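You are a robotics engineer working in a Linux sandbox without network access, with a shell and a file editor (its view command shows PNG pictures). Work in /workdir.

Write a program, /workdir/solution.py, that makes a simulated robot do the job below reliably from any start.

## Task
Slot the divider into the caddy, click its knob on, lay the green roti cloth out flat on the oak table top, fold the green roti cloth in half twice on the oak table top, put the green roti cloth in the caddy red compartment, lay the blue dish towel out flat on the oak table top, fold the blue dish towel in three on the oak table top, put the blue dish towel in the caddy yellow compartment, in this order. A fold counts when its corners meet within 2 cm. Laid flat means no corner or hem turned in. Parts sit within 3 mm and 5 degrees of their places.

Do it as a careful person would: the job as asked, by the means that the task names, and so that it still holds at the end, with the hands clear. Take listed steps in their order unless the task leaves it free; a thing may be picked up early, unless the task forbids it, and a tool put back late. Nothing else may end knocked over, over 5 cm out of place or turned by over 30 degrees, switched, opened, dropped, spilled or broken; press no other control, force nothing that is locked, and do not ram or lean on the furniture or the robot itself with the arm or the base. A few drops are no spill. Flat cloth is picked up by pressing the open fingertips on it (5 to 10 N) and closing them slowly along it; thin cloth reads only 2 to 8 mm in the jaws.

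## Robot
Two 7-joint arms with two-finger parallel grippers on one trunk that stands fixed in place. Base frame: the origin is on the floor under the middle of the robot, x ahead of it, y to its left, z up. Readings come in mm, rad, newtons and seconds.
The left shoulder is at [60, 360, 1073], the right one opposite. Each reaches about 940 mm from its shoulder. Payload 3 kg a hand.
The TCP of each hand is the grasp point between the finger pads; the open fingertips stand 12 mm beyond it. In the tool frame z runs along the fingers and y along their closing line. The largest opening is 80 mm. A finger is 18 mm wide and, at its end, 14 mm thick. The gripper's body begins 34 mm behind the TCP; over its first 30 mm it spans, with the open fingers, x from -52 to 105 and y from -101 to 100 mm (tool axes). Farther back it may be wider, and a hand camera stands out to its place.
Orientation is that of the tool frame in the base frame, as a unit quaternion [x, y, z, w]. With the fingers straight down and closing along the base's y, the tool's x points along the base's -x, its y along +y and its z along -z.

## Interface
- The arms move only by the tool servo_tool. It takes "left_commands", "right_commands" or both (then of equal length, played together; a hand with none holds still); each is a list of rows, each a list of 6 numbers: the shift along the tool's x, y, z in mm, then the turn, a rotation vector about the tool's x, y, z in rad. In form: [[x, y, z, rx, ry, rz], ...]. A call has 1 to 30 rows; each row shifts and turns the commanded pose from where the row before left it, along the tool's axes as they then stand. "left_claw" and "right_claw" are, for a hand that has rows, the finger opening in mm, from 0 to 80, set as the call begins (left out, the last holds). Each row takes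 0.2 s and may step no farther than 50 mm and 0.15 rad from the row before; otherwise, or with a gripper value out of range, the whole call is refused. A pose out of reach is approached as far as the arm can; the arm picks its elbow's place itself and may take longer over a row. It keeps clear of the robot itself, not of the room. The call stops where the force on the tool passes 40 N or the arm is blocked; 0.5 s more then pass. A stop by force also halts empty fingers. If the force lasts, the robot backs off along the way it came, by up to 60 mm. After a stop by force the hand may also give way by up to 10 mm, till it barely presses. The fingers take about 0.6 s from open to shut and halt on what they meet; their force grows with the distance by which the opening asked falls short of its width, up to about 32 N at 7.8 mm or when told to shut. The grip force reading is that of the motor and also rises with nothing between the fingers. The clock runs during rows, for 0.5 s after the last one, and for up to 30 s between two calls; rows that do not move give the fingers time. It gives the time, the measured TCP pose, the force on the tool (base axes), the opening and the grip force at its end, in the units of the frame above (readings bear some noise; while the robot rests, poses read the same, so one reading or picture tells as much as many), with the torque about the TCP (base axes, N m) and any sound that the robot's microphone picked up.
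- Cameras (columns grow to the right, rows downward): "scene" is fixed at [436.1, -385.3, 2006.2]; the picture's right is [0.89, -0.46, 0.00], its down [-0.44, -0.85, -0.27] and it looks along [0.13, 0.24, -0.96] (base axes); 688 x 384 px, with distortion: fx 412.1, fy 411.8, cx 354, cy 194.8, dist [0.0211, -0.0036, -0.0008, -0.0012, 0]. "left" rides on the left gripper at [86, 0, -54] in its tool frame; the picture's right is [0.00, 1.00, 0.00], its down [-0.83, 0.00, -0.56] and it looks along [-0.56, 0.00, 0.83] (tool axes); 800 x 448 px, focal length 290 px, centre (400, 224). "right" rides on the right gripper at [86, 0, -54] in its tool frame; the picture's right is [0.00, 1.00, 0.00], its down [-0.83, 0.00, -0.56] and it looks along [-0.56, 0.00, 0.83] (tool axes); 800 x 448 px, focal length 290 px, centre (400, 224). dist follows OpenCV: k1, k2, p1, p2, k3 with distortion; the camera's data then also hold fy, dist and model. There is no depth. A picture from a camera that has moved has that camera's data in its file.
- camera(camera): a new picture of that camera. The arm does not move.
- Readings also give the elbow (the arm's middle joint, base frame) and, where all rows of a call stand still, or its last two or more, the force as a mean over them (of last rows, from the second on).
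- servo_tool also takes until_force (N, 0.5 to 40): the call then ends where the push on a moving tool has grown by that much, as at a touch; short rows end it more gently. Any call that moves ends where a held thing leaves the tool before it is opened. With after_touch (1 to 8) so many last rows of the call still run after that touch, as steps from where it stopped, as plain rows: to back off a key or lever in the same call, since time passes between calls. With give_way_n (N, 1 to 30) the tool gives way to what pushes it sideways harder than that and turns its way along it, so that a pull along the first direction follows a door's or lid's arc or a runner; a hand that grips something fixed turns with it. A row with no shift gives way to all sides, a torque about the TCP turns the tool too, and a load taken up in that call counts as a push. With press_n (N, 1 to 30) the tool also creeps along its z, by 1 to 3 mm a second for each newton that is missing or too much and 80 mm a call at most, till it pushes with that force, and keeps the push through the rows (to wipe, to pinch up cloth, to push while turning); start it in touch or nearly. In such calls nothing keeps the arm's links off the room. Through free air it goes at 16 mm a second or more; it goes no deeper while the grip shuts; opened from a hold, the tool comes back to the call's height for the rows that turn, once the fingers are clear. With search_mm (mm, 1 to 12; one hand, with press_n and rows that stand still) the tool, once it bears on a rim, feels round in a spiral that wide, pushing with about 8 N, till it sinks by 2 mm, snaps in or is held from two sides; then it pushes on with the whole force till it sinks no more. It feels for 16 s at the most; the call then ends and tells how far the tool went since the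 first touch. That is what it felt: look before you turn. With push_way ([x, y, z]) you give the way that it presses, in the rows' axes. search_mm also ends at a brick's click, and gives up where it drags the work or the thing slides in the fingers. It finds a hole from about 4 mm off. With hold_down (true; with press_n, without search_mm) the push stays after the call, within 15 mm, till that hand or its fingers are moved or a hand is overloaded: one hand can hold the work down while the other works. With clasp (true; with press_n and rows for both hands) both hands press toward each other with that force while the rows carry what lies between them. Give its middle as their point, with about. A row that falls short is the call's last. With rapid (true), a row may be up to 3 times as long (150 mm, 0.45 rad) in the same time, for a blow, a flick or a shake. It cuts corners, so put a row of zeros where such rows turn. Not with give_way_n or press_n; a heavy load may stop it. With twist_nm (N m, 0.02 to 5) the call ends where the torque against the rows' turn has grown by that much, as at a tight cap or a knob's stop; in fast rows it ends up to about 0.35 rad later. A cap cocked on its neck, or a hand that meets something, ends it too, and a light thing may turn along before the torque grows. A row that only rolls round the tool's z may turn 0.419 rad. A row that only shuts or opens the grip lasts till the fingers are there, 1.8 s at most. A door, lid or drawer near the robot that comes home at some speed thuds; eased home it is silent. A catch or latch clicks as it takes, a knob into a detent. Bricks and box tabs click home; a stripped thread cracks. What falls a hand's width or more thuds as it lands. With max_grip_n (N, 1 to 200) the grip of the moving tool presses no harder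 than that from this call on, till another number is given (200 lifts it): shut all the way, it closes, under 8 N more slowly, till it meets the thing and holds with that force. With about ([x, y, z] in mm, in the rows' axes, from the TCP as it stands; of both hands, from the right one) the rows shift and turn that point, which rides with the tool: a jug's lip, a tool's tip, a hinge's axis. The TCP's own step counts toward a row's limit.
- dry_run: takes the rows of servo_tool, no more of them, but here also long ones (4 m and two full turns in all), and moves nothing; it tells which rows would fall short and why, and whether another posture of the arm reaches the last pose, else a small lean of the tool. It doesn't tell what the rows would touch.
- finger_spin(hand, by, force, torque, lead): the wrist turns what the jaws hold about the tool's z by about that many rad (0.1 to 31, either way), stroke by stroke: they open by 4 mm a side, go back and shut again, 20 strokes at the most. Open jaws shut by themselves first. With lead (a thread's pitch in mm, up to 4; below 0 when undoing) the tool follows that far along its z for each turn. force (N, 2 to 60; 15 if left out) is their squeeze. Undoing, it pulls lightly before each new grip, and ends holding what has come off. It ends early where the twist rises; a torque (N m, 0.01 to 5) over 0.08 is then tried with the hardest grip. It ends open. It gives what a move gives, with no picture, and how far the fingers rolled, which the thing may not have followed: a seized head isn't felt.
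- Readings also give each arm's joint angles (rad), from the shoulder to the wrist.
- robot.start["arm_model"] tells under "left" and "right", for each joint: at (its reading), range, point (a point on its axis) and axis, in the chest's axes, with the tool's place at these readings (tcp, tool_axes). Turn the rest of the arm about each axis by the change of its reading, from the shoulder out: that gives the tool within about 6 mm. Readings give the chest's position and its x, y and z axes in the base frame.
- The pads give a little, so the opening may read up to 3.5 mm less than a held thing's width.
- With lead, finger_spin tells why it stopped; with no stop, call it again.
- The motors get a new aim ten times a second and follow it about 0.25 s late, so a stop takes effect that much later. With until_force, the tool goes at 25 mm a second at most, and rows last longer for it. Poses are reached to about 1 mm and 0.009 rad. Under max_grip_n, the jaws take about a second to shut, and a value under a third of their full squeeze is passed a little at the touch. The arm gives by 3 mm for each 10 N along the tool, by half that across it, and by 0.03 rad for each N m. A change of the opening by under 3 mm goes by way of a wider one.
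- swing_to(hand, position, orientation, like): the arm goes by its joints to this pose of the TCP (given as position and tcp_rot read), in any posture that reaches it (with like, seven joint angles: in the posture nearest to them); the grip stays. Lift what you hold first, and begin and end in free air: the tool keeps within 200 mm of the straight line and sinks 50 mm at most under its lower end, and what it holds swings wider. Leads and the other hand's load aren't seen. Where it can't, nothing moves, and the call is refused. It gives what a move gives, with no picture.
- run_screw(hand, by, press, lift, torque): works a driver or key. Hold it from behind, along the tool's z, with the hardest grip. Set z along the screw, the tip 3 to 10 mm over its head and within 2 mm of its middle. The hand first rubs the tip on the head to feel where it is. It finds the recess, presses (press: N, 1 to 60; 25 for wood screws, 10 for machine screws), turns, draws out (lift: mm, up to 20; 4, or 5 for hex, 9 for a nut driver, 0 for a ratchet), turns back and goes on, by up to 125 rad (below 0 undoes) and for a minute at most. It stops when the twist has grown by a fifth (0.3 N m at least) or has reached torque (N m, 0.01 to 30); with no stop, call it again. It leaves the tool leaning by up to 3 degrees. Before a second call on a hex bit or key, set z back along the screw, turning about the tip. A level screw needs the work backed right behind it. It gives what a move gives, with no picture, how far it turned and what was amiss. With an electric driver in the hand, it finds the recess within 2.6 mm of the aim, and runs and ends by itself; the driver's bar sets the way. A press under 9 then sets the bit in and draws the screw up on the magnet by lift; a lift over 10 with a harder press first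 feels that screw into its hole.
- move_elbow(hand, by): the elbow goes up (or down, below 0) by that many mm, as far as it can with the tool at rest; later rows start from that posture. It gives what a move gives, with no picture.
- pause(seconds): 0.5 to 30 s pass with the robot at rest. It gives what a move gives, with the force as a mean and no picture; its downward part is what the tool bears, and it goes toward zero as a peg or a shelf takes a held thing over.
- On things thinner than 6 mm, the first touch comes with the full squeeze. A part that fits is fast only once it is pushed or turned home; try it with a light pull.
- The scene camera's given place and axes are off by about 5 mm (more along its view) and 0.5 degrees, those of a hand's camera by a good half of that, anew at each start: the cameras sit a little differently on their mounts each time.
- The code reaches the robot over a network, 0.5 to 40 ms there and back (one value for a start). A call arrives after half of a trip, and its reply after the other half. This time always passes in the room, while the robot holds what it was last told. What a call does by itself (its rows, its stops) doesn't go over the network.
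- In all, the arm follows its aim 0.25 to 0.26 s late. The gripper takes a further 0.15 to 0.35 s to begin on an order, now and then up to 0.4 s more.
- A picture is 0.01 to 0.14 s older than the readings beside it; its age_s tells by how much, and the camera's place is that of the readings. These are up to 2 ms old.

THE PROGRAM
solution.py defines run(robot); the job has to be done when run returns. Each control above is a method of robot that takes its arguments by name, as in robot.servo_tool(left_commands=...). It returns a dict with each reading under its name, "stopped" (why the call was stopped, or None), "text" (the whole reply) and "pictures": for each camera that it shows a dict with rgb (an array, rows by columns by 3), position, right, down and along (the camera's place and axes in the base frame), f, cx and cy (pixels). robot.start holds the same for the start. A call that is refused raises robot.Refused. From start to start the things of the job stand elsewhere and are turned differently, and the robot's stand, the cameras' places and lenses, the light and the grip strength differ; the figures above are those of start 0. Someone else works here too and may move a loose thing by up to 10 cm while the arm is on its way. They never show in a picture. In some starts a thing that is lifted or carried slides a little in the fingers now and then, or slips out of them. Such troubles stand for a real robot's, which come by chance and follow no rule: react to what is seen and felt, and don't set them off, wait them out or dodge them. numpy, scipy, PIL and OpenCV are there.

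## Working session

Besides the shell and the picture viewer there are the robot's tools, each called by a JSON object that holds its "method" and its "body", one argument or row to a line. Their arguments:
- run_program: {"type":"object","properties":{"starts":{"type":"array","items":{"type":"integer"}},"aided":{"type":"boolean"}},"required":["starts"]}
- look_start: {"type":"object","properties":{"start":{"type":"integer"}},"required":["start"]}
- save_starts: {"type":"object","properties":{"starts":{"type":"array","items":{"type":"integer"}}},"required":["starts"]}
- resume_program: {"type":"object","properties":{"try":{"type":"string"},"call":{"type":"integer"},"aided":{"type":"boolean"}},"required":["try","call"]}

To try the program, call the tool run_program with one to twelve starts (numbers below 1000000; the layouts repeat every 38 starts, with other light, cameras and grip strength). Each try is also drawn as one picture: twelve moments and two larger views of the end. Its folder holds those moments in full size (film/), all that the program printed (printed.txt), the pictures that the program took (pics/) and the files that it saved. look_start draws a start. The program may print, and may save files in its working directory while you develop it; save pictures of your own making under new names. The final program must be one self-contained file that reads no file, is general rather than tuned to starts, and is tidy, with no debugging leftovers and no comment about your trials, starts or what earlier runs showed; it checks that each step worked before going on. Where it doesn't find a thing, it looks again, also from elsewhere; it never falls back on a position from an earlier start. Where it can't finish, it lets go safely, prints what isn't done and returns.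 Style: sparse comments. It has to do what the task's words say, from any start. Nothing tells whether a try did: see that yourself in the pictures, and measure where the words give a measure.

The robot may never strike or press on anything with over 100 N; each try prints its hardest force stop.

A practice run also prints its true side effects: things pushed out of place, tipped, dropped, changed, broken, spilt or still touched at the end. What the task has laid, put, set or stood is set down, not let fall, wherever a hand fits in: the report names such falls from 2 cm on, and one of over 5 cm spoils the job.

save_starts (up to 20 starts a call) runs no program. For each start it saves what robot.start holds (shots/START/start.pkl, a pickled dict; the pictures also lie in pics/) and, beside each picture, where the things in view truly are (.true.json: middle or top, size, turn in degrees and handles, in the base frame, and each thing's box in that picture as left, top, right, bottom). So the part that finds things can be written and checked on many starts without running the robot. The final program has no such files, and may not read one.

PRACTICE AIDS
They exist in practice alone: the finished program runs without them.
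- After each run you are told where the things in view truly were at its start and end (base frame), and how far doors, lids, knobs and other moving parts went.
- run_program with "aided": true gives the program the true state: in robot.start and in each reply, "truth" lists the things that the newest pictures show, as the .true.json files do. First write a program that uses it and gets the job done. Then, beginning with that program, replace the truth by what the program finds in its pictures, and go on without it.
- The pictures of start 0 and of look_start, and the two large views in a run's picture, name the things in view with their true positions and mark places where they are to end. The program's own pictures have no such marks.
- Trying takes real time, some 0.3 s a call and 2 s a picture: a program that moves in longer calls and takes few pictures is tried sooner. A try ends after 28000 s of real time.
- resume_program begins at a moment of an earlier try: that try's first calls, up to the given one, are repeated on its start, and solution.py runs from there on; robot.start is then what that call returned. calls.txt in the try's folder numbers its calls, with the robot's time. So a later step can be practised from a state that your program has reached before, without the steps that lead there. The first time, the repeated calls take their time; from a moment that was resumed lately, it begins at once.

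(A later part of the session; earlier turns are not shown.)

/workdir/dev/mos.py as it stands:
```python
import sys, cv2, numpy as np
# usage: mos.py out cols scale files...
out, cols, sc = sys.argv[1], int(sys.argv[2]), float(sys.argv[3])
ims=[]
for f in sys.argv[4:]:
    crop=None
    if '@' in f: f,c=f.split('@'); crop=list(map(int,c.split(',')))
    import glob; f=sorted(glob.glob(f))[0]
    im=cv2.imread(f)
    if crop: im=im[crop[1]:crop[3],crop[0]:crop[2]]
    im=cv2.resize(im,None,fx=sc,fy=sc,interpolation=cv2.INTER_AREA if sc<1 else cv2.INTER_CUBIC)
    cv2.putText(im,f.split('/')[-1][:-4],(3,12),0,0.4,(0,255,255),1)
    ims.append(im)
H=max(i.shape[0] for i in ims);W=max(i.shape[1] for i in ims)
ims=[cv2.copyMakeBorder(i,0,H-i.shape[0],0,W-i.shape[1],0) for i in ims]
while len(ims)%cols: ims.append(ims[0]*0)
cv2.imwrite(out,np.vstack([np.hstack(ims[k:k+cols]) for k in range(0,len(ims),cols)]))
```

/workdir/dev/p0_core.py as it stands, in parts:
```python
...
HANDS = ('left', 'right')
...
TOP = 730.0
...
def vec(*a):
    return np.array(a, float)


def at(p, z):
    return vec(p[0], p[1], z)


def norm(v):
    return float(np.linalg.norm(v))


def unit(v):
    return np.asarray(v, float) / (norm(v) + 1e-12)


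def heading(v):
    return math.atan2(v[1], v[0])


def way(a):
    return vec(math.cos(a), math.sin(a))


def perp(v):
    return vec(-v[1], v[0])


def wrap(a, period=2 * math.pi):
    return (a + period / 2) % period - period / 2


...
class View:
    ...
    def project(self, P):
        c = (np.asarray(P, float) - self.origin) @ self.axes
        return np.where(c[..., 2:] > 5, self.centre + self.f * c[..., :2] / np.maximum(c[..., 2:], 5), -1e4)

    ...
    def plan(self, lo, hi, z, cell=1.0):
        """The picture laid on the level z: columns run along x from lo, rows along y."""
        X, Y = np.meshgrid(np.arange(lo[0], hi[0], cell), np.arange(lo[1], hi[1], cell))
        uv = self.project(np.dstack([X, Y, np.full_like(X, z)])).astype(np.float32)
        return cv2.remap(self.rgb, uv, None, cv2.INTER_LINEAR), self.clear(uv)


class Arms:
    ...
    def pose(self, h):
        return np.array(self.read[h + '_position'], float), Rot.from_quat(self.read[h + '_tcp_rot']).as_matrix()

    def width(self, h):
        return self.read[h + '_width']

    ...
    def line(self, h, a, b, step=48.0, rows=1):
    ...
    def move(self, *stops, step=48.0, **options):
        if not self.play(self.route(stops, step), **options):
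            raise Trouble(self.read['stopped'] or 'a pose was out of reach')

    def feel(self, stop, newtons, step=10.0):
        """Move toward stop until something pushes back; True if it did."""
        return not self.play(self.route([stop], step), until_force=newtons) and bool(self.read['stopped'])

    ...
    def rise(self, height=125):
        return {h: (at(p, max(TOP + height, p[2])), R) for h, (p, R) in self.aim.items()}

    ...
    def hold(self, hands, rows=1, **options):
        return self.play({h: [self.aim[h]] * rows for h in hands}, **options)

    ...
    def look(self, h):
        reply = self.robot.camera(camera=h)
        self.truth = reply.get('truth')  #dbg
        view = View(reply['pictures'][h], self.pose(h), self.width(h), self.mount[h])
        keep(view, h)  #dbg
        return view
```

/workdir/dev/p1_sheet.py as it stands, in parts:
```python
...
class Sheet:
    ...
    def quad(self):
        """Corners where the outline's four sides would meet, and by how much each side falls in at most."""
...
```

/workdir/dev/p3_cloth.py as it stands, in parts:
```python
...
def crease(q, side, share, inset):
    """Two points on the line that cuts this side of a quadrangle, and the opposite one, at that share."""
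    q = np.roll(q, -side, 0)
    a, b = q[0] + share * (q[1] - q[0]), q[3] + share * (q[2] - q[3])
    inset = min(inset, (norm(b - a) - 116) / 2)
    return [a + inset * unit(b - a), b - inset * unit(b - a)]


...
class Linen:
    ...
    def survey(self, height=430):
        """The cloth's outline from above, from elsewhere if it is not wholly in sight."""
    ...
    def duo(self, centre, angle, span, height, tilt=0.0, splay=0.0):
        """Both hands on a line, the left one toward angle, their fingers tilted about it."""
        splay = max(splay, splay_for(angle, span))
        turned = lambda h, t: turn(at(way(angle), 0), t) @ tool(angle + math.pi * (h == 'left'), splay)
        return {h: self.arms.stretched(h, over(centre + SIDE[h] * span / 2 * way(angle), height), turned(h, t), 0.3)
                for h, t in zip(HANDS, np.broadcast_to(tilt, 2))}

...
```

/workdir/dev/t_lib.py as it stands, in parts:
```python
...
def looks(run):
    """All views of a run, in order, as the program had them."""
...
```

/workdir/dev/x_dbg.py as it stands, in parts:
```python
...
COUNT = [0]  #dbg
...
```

{"method": "resume_program", "body": {
  "try": "026_start31",
  "call": 302
}}

```text
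start 31: the program ran to its end; ended at 318 s after 63 calls; force stops 0; side effects: roti cloth is still touched; picture: runs/033_start31/film.png
truly, at the start (base frame, mm): caddy divider middle [873.0, -154.0, 767.0], turned 29.0 degrees; divider knob middle [717.0, 80.0, 742.0], turned -37.0 degrees; green roti cloth middle [532.0, 361.0, 746.0]; oak table top top [680.0, 0.0, 730.0], turned -90.0 degrees; caddy red compartment top [530.0, -417.0, 736.0], turned -90.0 degrees; blue dish towel middle [790.0, 287.0, 750.0]; caddy yellow compartment top [530.0, -230.0, 736.0], turned -90.0 degrees; linen caddy middle [530.0, -328.0, 755.0], turned -90.0 degrees; divider holder middle [873.0, -154.0, 741.0], turned -61.0 degrees
truly, at the end (base frame, mm): caddy divider middle [529.0, -320.0, 767.0], turned -90.0 degrees; divider knob middle [529.0, -320.0, 799.0], turned -64.0 degrees; green roti cloth middle [596.0, 89.0, 808.0]; oak table top top [680.0, 0.0, 730.0], turned -90.0 degrees; caddy red compartment top [530.0, -417.0, 736.0], turned -90.0 degrees; blue dish towel middle [695.0, 443.0, 745.0]; caddy yellow compartment top [530.0, -230.0, 736.0], turned -90.0 degrees; divider holder middle [878.0, -149.0, 741.0], turned -61.0 degrees; linen caddy middle [530.0, -328.0, 755.0], turned -90.0 degrees
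PAD=0; relay(G, [(-1,0,40,0),(1,0,40,0),(-1,5,40,0),(1,5,40,0),(-1,10,40,0),(1,10,40,0),(-1,5,16,1),(1,5,16,1),(-1,-8,40,0)]) => -0.2 0.0 -0.4 -1.1 -0.6 -0.4 1.2 -0.8 -0.2 calls 63 real 262
```

```bash
cd /workdir; python dev/mos.py view/a.png 6 1 runs/033_start31/c0*.png
```

```text
(no output)
```

View /workdir/view/a.png

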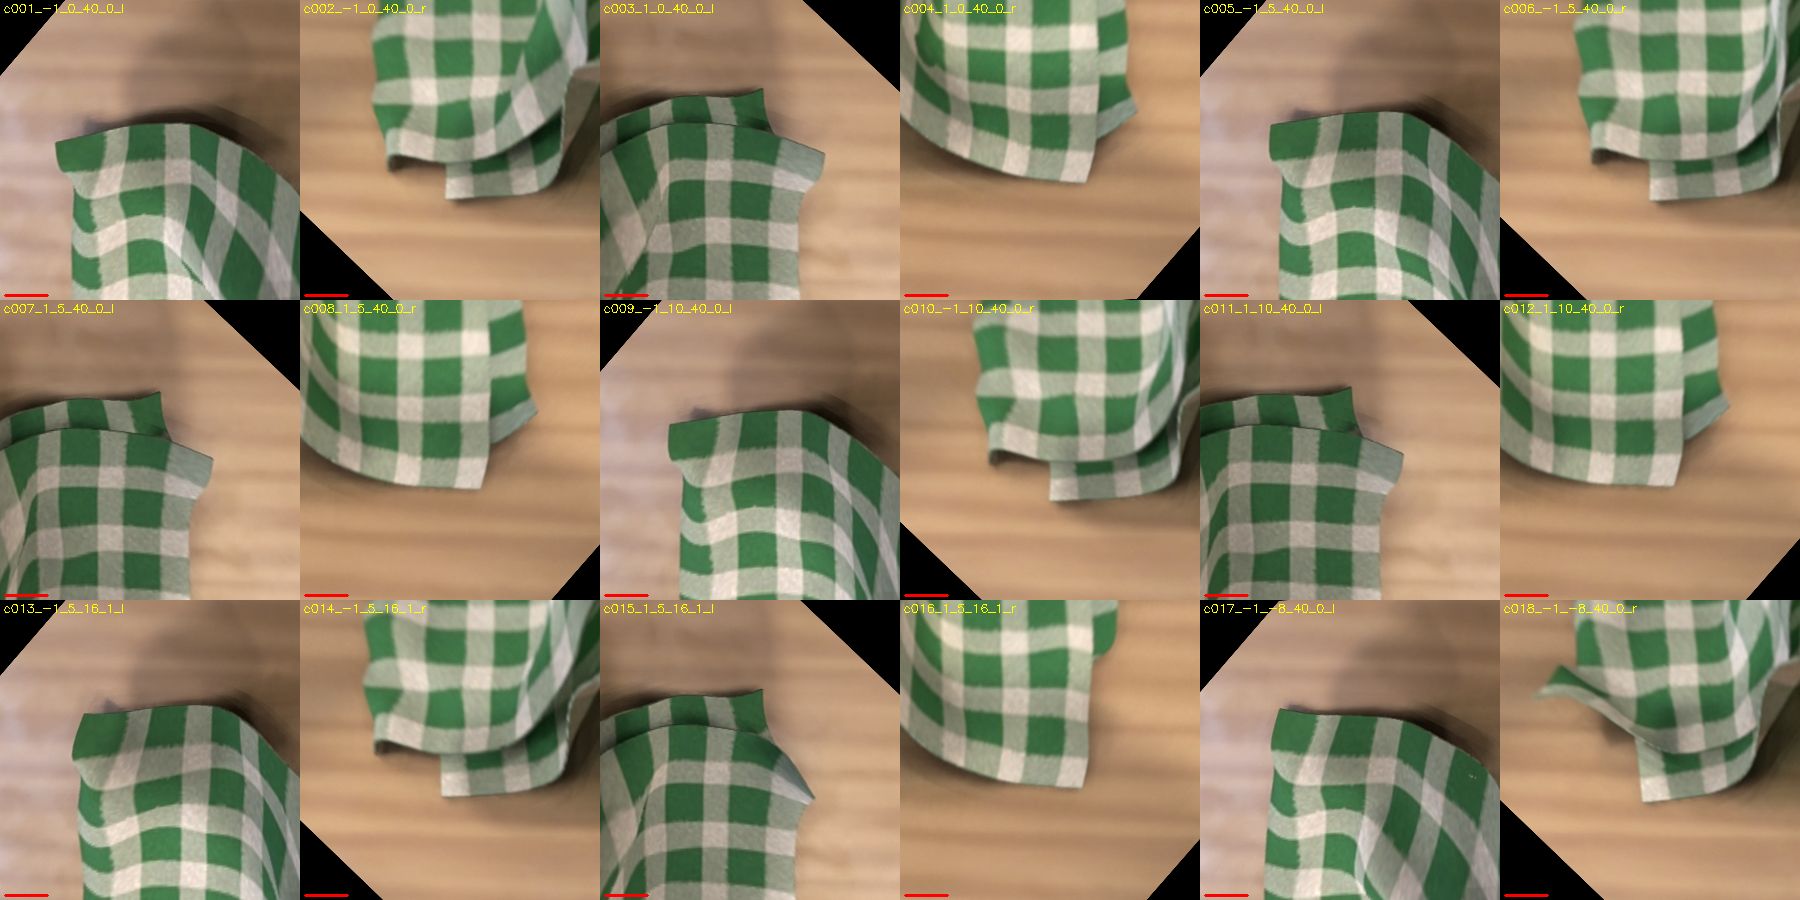

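```bash
cd /workdir && grep -v '^look' runs/028_start31/log.txt | cut -c1-260; cat > /tmp/t.py <<'EOF'
exec(open('/workdir/dev/t_lib.py').read())
vs=looks('028_start31'); print([(v.path[-14:],v.tcp[0]) for v in vs])
ims=[]
v=vs[0]; img,_=v.plan(vec(400,-30),vec(770,340),732,0.5); img=np.ascontiguousarray(img[:,:,::-1])
for w in vs[1:]:
    p,R=w.tcp
    for s in (-25,25): cv2.circle(img,tuple(np.int32(((p+s*R[:,1]+(p[2]-730)*R[:,2]*0)[:2]-vec(400,-30))*2)),3,(0,0,255) if p[2]>780 else (255,0,0),-1)
big=np.ascontiguousarray(img.transpose(1,0,2)[::-1,::-1])
for w in vs[1:]:
    im=w.rgb[78:448,150:650,::-1]; ims.append(np.ascontiguousarray(im))
cv2.imwrite('/workdir/view/a.png',np.hstack([big,np.vstack([np.hstack(ims[:2]),np.hstack(ims[2:4])])]))
EOF
python /tmp/t.py
```

```text
drape [587.4, 154.7] 85.0 254.4 0
press t 246.2 ['stops so far: 1, the hardest at 40 N'] ('l', [596.8, 282.4, 743.6], [-1.9, 1.2, 6.6], 49.9) ('r', [577.1, 27.7, 743.7], [-1.6, 0.8, 6.2], 49.9)
pinch t 252.5 ['stops so far: 1, the hardest at 40 N'] ('l', [596.9, 282.4, 743.5], [-0.9, -0.8, 8.8], 2.3) ('r', [577.6, 27.8, 743.8], [1.2, 0.1, 4.7], 2.4)
widths 50 [2.3, 2.4]
laid t 258.8 ['stops so far: 1, the hardest at 40 N'] ('l', [717.3, 41.7, 750.4], [0.0, -0.6, 1.3], 2.3) ('r', [462.6, 27.0, 751.3], [-0.3, 0.0, -0.1], 2.4)
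[('s/343_left.png', array([ 630.6,  155.9, 1079.6])), ('s/346_left.png', array([595.1, 280.9, 802.6])), ('/347_right.png', array([576.8,  26.7, 802. ])), ('s/353_left.png', array([596.9, 282.4, 743.5])), ('/354_right.png', array([577.6,  27.8, 743.8]))]
```

View /workdir/view/a.png

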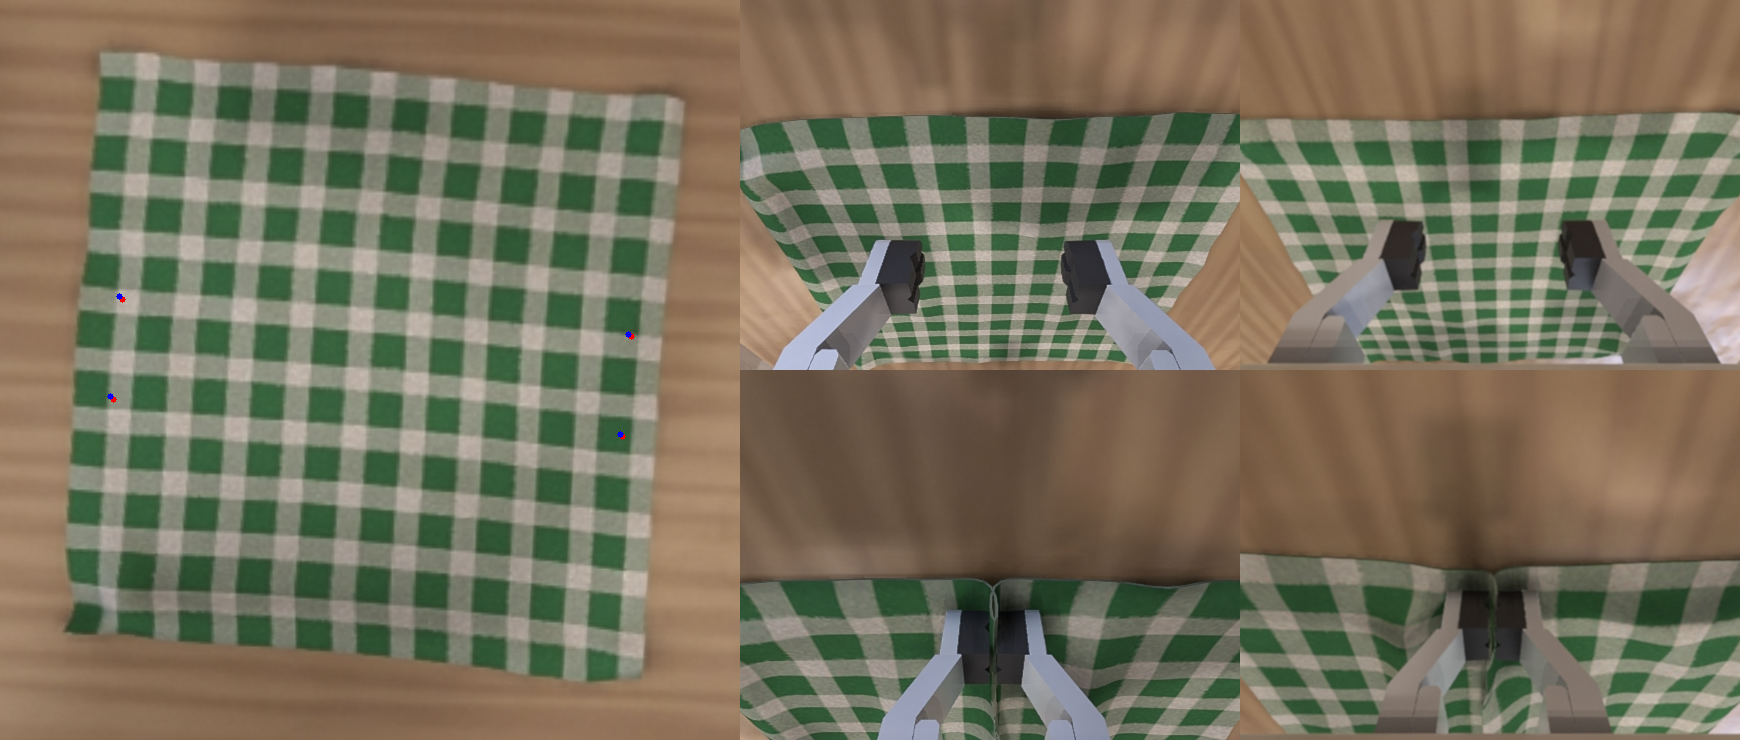

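```bash
cd /workdir; cat >> dev/labfn.py <<'EOF'
def wide_spy(F, tag):
    a = F.arms
    for h in HANDS:
        v = a.look(h); COUNT[0] += 1; p, R = a.pose(h)
        X, Y = np.meshgrid(np.arange(-140, 140, 0.4), np.arange(40, -60, -0.4))
        P = at(p, TOP + 2) + X[..., None] * unit(at(R[:, 1], 0)) + Y[..., None] * unit(at(R[:, 0], 0))
        im = cv2.remap(v.rgb, v.project(P).astype(np.float32), None, cv2.INTER_LINEAR)[:, :, ::-1]
        im = np.clip(im * (210 / np.percentile(im, 98)), 0, 255).astype(np.uint8)
        for x in range(-130, 131, 10): cv2.line(im, (int((x + 140) * 2.5), 20), (int((x + 140) * 2.5), 40 if x % 50 else 60), (0, 0, 255), 1)
        cv2.imwrite('c%03d_%s_%s.png' % (COUNT[0], tag, h[0]), im)
def repinch(F, variants, inset=18):
    a = F.arms
    F.last = vec(585, 155)
    q = F.survey().quad()[0]
    r, l = crease(q, 0, 0.5, inset)
    c, ang, span = (l + r) / 2, wrap(heading(l - r) - 1.5) + 1.5, norm(l - r)
    for opening, shut, press, shift in variants:
        cc = c + shift * perp(way(ang))
        a.move(a.rise(50) if a.aim['left'][0][2] < 780 else a.rise(), F.duo(cc, ang, span, 40), F.duo(cc, ang, span, 20), claw=opening)
        a.feel(F.duo(cc, ang, span, 3), 5); a.hold(HANDS, 4, press_n=press)
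        a.hold(HANDS, 2, claw=shut, press_n=press); a.hold(HANDS, 2, press_n=press)
        print([a.width(h) for h in HANDS], end=' ')
        a.move(F.duo(cc, ang, span, 5)); wide_spy(F, '%d_%d_%d_%d' % (opening, shut, press, shift))
        a.feel(F.duo(cc, ang, span, -2), 4); a.hold(HANDS, 2, press_n=press)
        a.hold(HANDS, 2, claw=opening, press_n=press); a.hold(HANDS, 1, press_n=press)
EOF
cat > lab/queue.txt <<'EOF'
PAD=0; repinch(G, [(78,1,7,0),(78,0,7,0),(78,1,7,5),(78,1,7,-5),(64,1,7,0),(50,1,7,0)])
EOF
```

```text
(no output)
```

{"method": "resume_program", "body": {
  "try": "026_start31",
  "call": 302
}}

```text
start 31: the program ran to its end; ended at 337 s after 75 calls; force stops 0; side effects: roti cloth is still touched; picture: runs/034_start31/film.png
truly, at the start (base frame, mm): caddy divider middle [873.0, -154.0, 767.0], turned 29.0 degrees; divider knob middle [717.0, 80.0, 742.0], turned -37.0 degrees; green roti cloth middle [532.0, 361.0, 746.0]; oak table top top [680.0, 0.0, 730.0], turned -90.0 degrees; caddy red compartment top [530.0, -417.0, 736.0], turned -90.0 degrees; blue dish towel middle [790.0, 287.0, 750.0]; caddy yellow compartment top [530.0, -230.0, 736.0], turned -90.0 degrees; linen caddy middle [530.0, -328.0, 755.0], turned -90.0 degrees; divider holder middle [873.0, -154.0, 741.0], turned -61.0 degrees
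truly, at the end (base frame, mm): caddy divider middle [529.0, -320.0, 767.0], turned -90.0 degrees; divider knob middle [529.0, -320.0, 799.0], turned -64.0 degrees; green roti cloth middle [585.0, 154.0, 733.0]; oak table top top [680.0, 0.0, 730.0], turned -90.0 degrees; caddy red compartment top [530.0, -417.0, 736.0], turned -90.0 degrees; blue dish towel middle [695.0, 443.0, 745.0]; caddy yellow compartment top [530.0, -230.0, 736.0], turned -90.0 degrees; divider holder middle [878.0, -149.0, 741.0], turned -61.0 degrees; linen caddy middle [530.0, -328.0, 755.0], turned -90.0 degrees
PAD=0; repinch(G, [(78,1,7,0),(78,0,7,0),(78,1,7,5),(78,1,7,-5),(64,1,7,0),(50,1,7,0)]) => [2.6, 3.2] [2.6, 3.2] [2.4, 10.9] [2.6, 3.2] [2.3, 2.8] [2.8, 2.5] calls 75 real 389
```

```bash
cd /workdir; python dev/mos.py view/a.png 2 1 runs/034_start31/c0*.png
```

```text
(no output)
```

View /workdir/view/a.png

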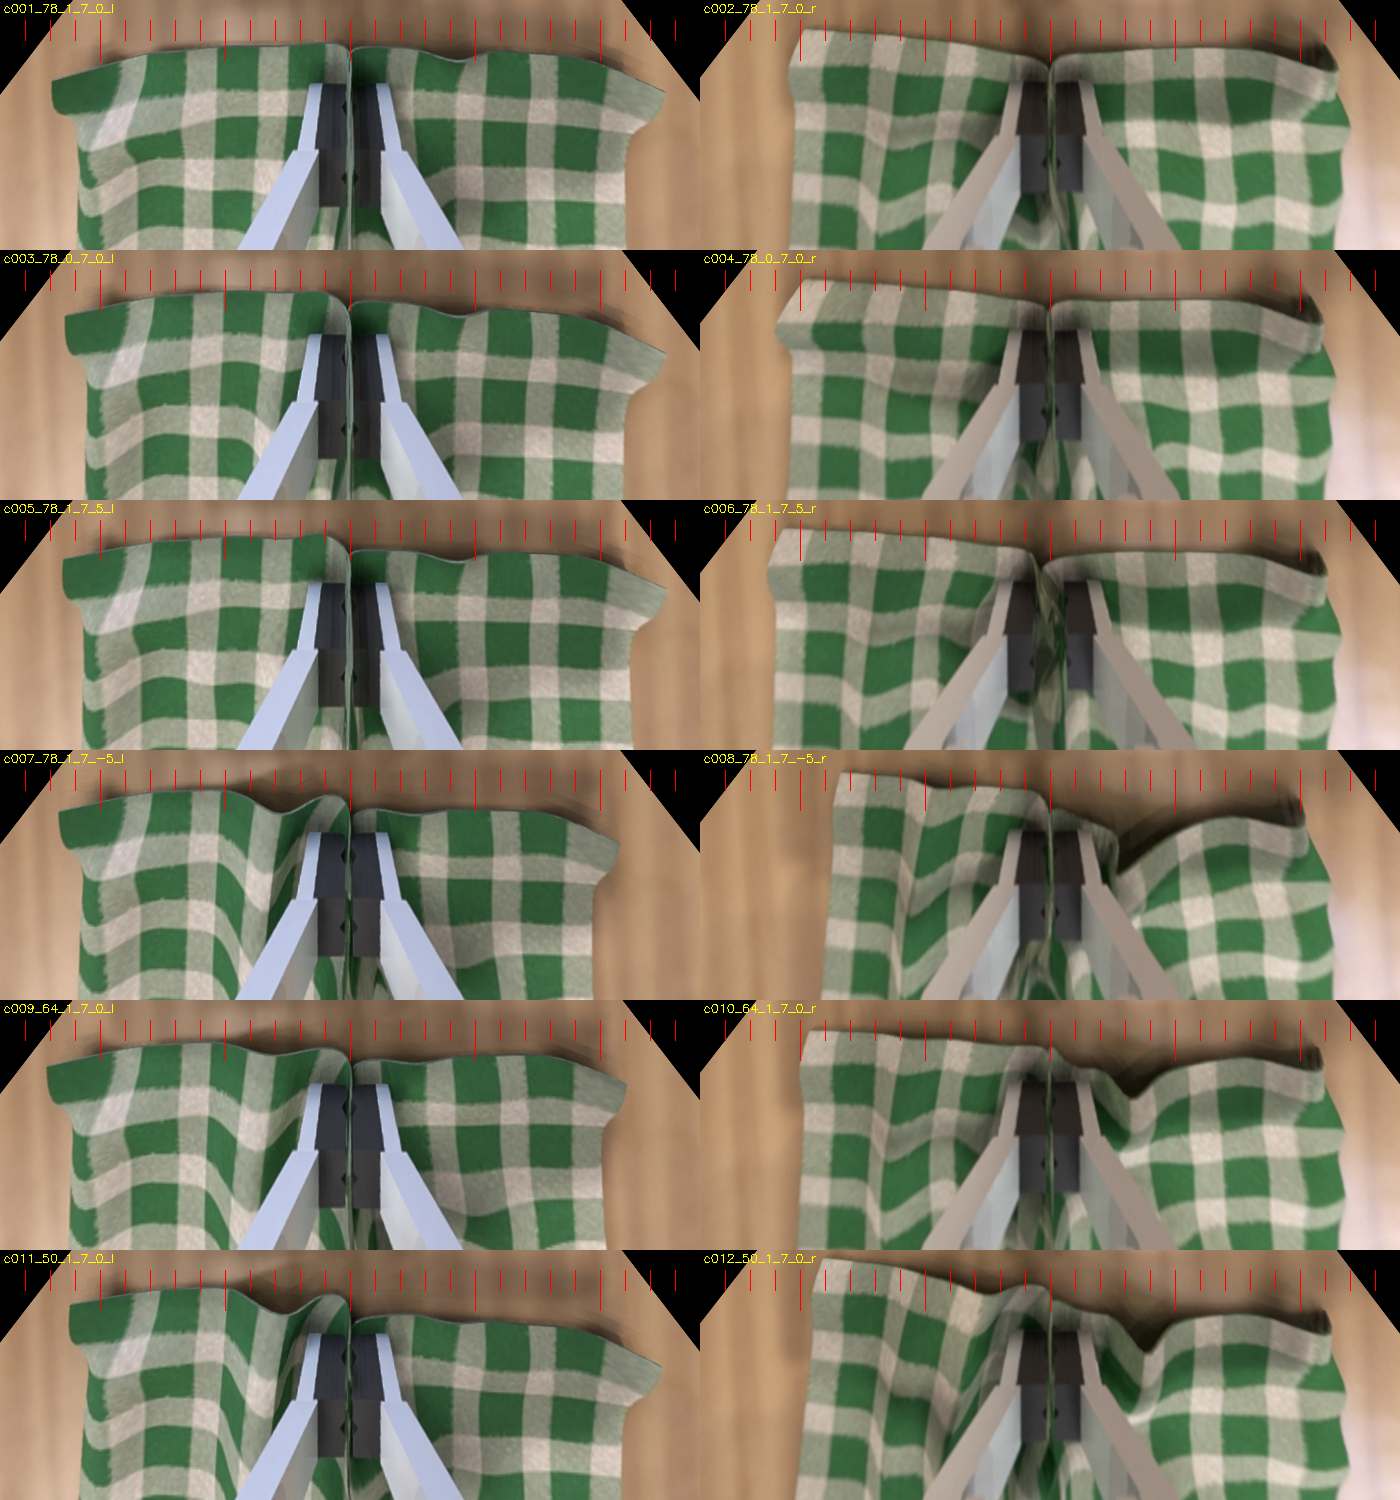

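```bash
cd /workdir; wc -l dev/*.py; cat dev/p0_core.py
```

```text
    18 dev/after.py
    11 dev/crop.py
    37 dev/lab.py
   126 dev/labfn.py
    19 dev/labv.py
    49 dev/mock.py
    26 dev/mock2.py
    17 dev/mos.py
   272 dev/old_p3_v1.py
   313 dev/old_p3_v2.py
   268 dev/p0_core.py
   102 dev/p1_sheet.py
   197 dev/p1_solid.py
   296 dev/p2_rigid.py
   336 dev/p3_cloth.py
   136 dev/p4_fold.py
    12 dev/seq.py
    16 dev/summ.py
    23 dev/t_col.py
    25 dev/t_lib.py
     9 dev/t_quad.py
    18 dev/x1.py
    38 dev/x10.py
   139 dev/x11.py
    15 dev/x12.py
    52 dev/x13.py
     9 dev/x14.py
    49 dev/x2.py
    70 dev/x3.py
   222 dev/x4.py
   130 dev/x5.py
    44 dev/x6.py
    94 dev/x7.py
   174 dev/x8.py
   228 dev/x9.py
    89 dev/x_base.py
    40 dev/x_dbg.py
     8 dev/x_id.py
    52 dev/x_ops.py
   125 dev/x_sheet.py
  3904 total
import itertools
import math

import cv2
import numpy as np
from scipy import ndimage, optimize
from scipy.spatial.transform import Rotation as Rot

HANDS = ('left', 'right')
OTHER = {'left': 'right', 'right': 'left'}
SIDE = {'left': 1, 'right': -1}
UP = np.array([0.0, 0.0, 1.0])
DOWN = np.diag([-1.0, 1.0, -1.0])
CAMERA_AT = np.array([86.0, 0.0, -54.0])
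TIP = 12.0
TOP = 730.0
STRETCH = 708.0


class Trouble(Exception):
    pass


def vec(*a):
    return np.array(a, float)


def at(p, z):
    return vec(p[0], p[1], z)


def norm(v):
    return float(np.linalg.norm(v))


def unit(v):
    return np.asarray(v, float) / (norm(v) + 1e-12)


def heading(v):
    return math.atan2(v[1], v[0])


def way(a):
    return vec(math.cos(a), math.sin(a))


def perp(v):
    return vec(-v[1], v[0])


def wrap(a, period=2 * math.pi):
    return (a + period / 2) % period - period / 2


def turn(axis, angle):
    return Rot.from_rotvec(unit(axis) * angle).as_matrix()


def tool(yaw=0.0, lean=0.0, toward=None):
    """Fingers down, camera looking toward yaw; the fingers then lean to that heading or to `toward`."""
    t = yaw if toward is None else toward
    return turn(vec(math.sin(t), -math.cos(t), 0), lean) @ turn(UP, yaw) @ DOWN


def yaw_of(R):
    M = R @ DOWN
    return math.atan2(M[1, 0] - M[0, 1], M[0, 0] + M[1, 1])


def disc(r):
    return cv2.getStructuringElement(cv2.MORPH_ELLIPSE, (2 * int(r) + 1,) * 2)


def morph(mask, op, r):
    return cv2.morphologyEx(mask.astype(np.uint8), op, disc(r)) > 0


def blur(img, sigma):
    return cv2.GaussianBlur(img.astype(np.float32), (0, 0), sigma)


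class View:
    """A hand camera's picture, with the camera's pose corrected by its mount error."""

    def __init__(self, pic, tcp, width, mount):
        self.rgb = pic['rgb']
        self.f, self.centre = pic['f'], vec(pic['cx'], pic['cy']) - 0.5
        self.told = np.array(pic['position'], float), np.array([pic['right'], pic['down'], pic['along']], float).T
        self.tcp, self.width = tcp, width
        self.remount(mount)

    def remount(self, mount):
        p, A = self.told
        self.origin, self.axes = p + A @ mount[:3], A @ Rot.from_rotvec(mount[3:6]).as_matrix()

    def project(self, P):
        c = (np.asarray(P, float) - self.origin) @ self.axes
        return np.where(c[..., 2:] > 5, self.centre + self.f * c[..., :2] / np.maximum(c[..., 2:], 5), -1e4)

    def ray(self, uv):
        q = (np.asarray(uv, float) - self.centre) / self.f
        return np.concatenate([q, np.ones_like(q[..., :1])], -1) @ self.axes.T

    def hit(self, uv, z):
        d = self.ray(uv)
        return self.origin + d * (z - self.origin[2]) / np.minimum(d[..., 2:], -1e-3)

    def clear(self, uv):
        """Pixels inside the picture that the fingers do not cover."""
        h, w = self.rgb.shape[:2]
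        u, v = uv[..., 0], uv[..., 1]
        side = np.abs(u - self.centre[0])
        free = (v < 290) | (side < 1.35 * self.width - 18) | (side > 1.5 * self.width + 62 + 0.9 * (v - 290))
        return free & (u > 1) & (u < w - 2) & (v > 1) & (v < h - 2)

    def plan(self, lo, hi, z, cell=1.0):
        """The picture laid on the level z: columns run along x from lo, rows along y."""
        X, Y = np.meshgrid(np.arange(lo[0], hi[0], cell), np.arange(lo[1], hi[1], cell))
        uv = self.project(np.dstack([X, Y, np.full_like(X, z)])).astype(np.float32)
        return cv2.remap(self.rgb, uv, None, cv2.INTER_LINEAR), self.clear(uv)


class Arms:
    def __init__(self, robot):
        self.robot = robot
        self.read = robot.start
        self.aim = {h: self.pose(h) for h in HANDS}
        self.mount = {h: np.zeros(6) for h in HANDS}
        chest = np.array(robot.start['chest position'], float)
        self.shoulder = {h: chest + robot.start['arm_model'][h]['point'][0] for h in HANDS}

    def pose(self, h):
        return np.array(self.read[h + '_position'], float), Rot.from_quat(self.read[h + '_tcp_rot']).as_matrix()

    def width(self, h):
        return self.read[h + '_width']

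    def force(self, h):
        return np.array(self.read.get(h + '_mean force', self.read[h + '_ft_force']), float)

    def wrist(self, h, p, R):
        back = p - 207 * R[:, 2]
        out = back - self.shoulder[h]
        return back - 88 * unit(out - R[:, 2] * (out @ R[:, 2]))

    def spare(self, h, p, R):
        """How much reach is left at this pose."""
        d = norm(self.wrist(h, p, R) - self.shoulder[h])
        return min(STRETCH - d, d - 235)

    def roll(self, h, p, R):
        """The last joint's turn away from the middle of its range."""
        return wrap(yaw_of(R) - heading(p - self.shoulder[h]) + SIDE[h] * 0.785)

    def radius(self, h, p):
        return norm(p[:2] - self.shoulder[h][:2])

    def line(self, h, a, b, step=48.0, rows=1):
        (p, R), (q, S) = a, b
        swing = wrap(heading(q - self.shoulder[h]) - heading(p - self.shoulder[h]))
        spin = self.roll(h, q, S) - self.roll(h, p, R) + swing
        leans = [Rot.from_matrix(M @ (turn(UP, yaw_of(M)) @ DOWN).T).as_rotvec() for M in (R, S)]
        n = max(rows, math.ceil(max(norm(q - p) / step, math.hypot(spin, norm(leans[1] - leans[0])) / 0.135)))
        return [(p + (q - p) * t, Rot.from_rotvec(leans[0] * (1 - t) + leans[1] * t).as_matrix()
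                 @ turn(UP, yaw_of(R) + spin * t) @ DOWN) for t in np.arange(1, n + 1) / n]

    def route(self, stops, step=48.0):
        """Row-by-row poses through stops, each a dict of hand: pose; the hands keep pace."""
        now = {h: self.aim[h] for stop in stops for h in stop}
        paths = {h: [] for h in now}
        for stop in filter(None, stops):
            goal = {**now, **stop}
            n = max(len(self.line(h, now[h], goal[h], step)) for h in now)
            for h in now:
                paths[h] += self.line(h, now[h], goal[h], step, n)
            now = goal
        return paths

    def rows(self, h, path):
        out = []
        for (p, R), (q, S) in zip([self.aim[h]] + path, path):
            out.append([float(v) for v in np.r_[R.T @ (q - p), Rot.from_matrix(R.T @ S).as_rotvec()]])
        return out

    def play(self, paths, claw=None, **options):
        """Run the paths; True if they were run to their end."""
        for k in range(0, len(next(iter(paths.values()))), 30):
            args = dict(options)
            for h, path in paths.items():
                args[h + '_commands'] = self.rows(h, path[k:k + 30])
                opening = claw.get(h) if isinstance(claw, dict) else claw
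                if opening is not None and k == 0:
                    args[h + '_claw'] = float(opening)
            self.read = self.robot.servo_tool(**args)
            done = not self.read['stopped'] and 'out of reach' not in self.read['text']
            for h, path in paths.items():
                exact = done and 'press_n' not in options
                p, R = path[k:k + 30][-1]
                q, S = self.pose(h)
                self.aim[h] = (p if exact else q), (R if exact or Rot.from_matrix(R.T @ S).magnitude() < 0.025 else S)
            if not done:
                say(self, 'ended')  #dbg
                return False
        return True

    def move(self, *stops, step=48.0, **options):
        if not self.play(self.route(stops, step), **options):
            raise Trouble(self.read['stopped'] or 'a pose was out of reach')

    def feel(self, stop, newtons, step=10.0):
        """Move toward stop until something pushes back; True if it did."""
        return not self.play(self.route([stop], step), until_force=newtons) and bool(self.read['stopped'])

    def corrected(self, h, pose):
        """The pose to ask for so that the hand, with its present error, gets to this one."""
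        (p, R), (q, S) = self.aim[h], self.pose(h)
        return pose[0] + p - q, R @ S.T @ pose[1]

    def steer(self, h, pose, newtons):
        return self.feel({h: self.corrected(h, pose)}, newtons, 5.0)

    def can(self, *stops):
        paths = self.route(stops, 120.0)
        every = -(-len(next(iter(paths.values()))) // 30)
        args = {h + '_commands': self.rows(h, path[::-every][::-1]) for h, path in paths.items()}
        text = self.robot.dry_run(**args)['text']
        if 'fall short' in text: log('dry', text[:300])  #dbg
        return 'fall short' not in text

    def rise(self, height=125):
        return {h: (at(p, max(TOP + height, p[2])), R) for h, (p, R) in self.aim.items()}

    def shifted(self, hands, by):
        return {h: (self.aim[h][0] + by, self.aim[h][1]) for h in hands}

    def hold(self, hands, rows=1, **options):
        return self.play({h: [self.aim[h]] * rows for h in hands}, **options)

    def stretched(self, h, p, R, most=0.35):
        """The pose, leaning outward as far as the reach calls for."""
        axis = np.cross(p - self.shoulder[h], UP)
        for lean in np.arange(0, most + 0.01, 0.025):
            S = turn(axis, lean) @ R
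            if self.spare(h, p, S) > 6:
                break
        return p, S

    def nearer(self, h, p, R):
        """The pose, drawn toward the middle of the hand's reach as far as need be."""
        home = self.shoulder[h] + vec(500, 0, 0)
        while self.spare(h, p, R) < 12 and norm((home - p)[:2]) > 20:
            p = p + at(10 * unit((home - p)[:2]), 0)
        return p, R

    def untwist(self, h, p, R):
        """Swing to a pose in the plain elbow-up posture."""
        like = [-SIDE[h] * heading(p - self.shoulder[h]), 0.1, 0.0, 2.1, 0.0, 0.95, SIDE[h] * self.roll(h, p, R) - 0.785]
        self.read = self.robot.swing_to(hand=h, position=p.tolist(), orientation=Rot.from_matrix(R).as_quat().tolist(), like=like)
        self.aim[h] = self.pose(h)
        say(self, 'untwist')  #dbg

    def look(self, h):
        reply = self.robot.camera(camera=h)
        self.truth = reply.get('truth')  #dbg
        view = View(reply['pictures'][h], self.pose(h), self.width(h), self.mount[h])
        keep(view, h)  #dbg
        return view
```

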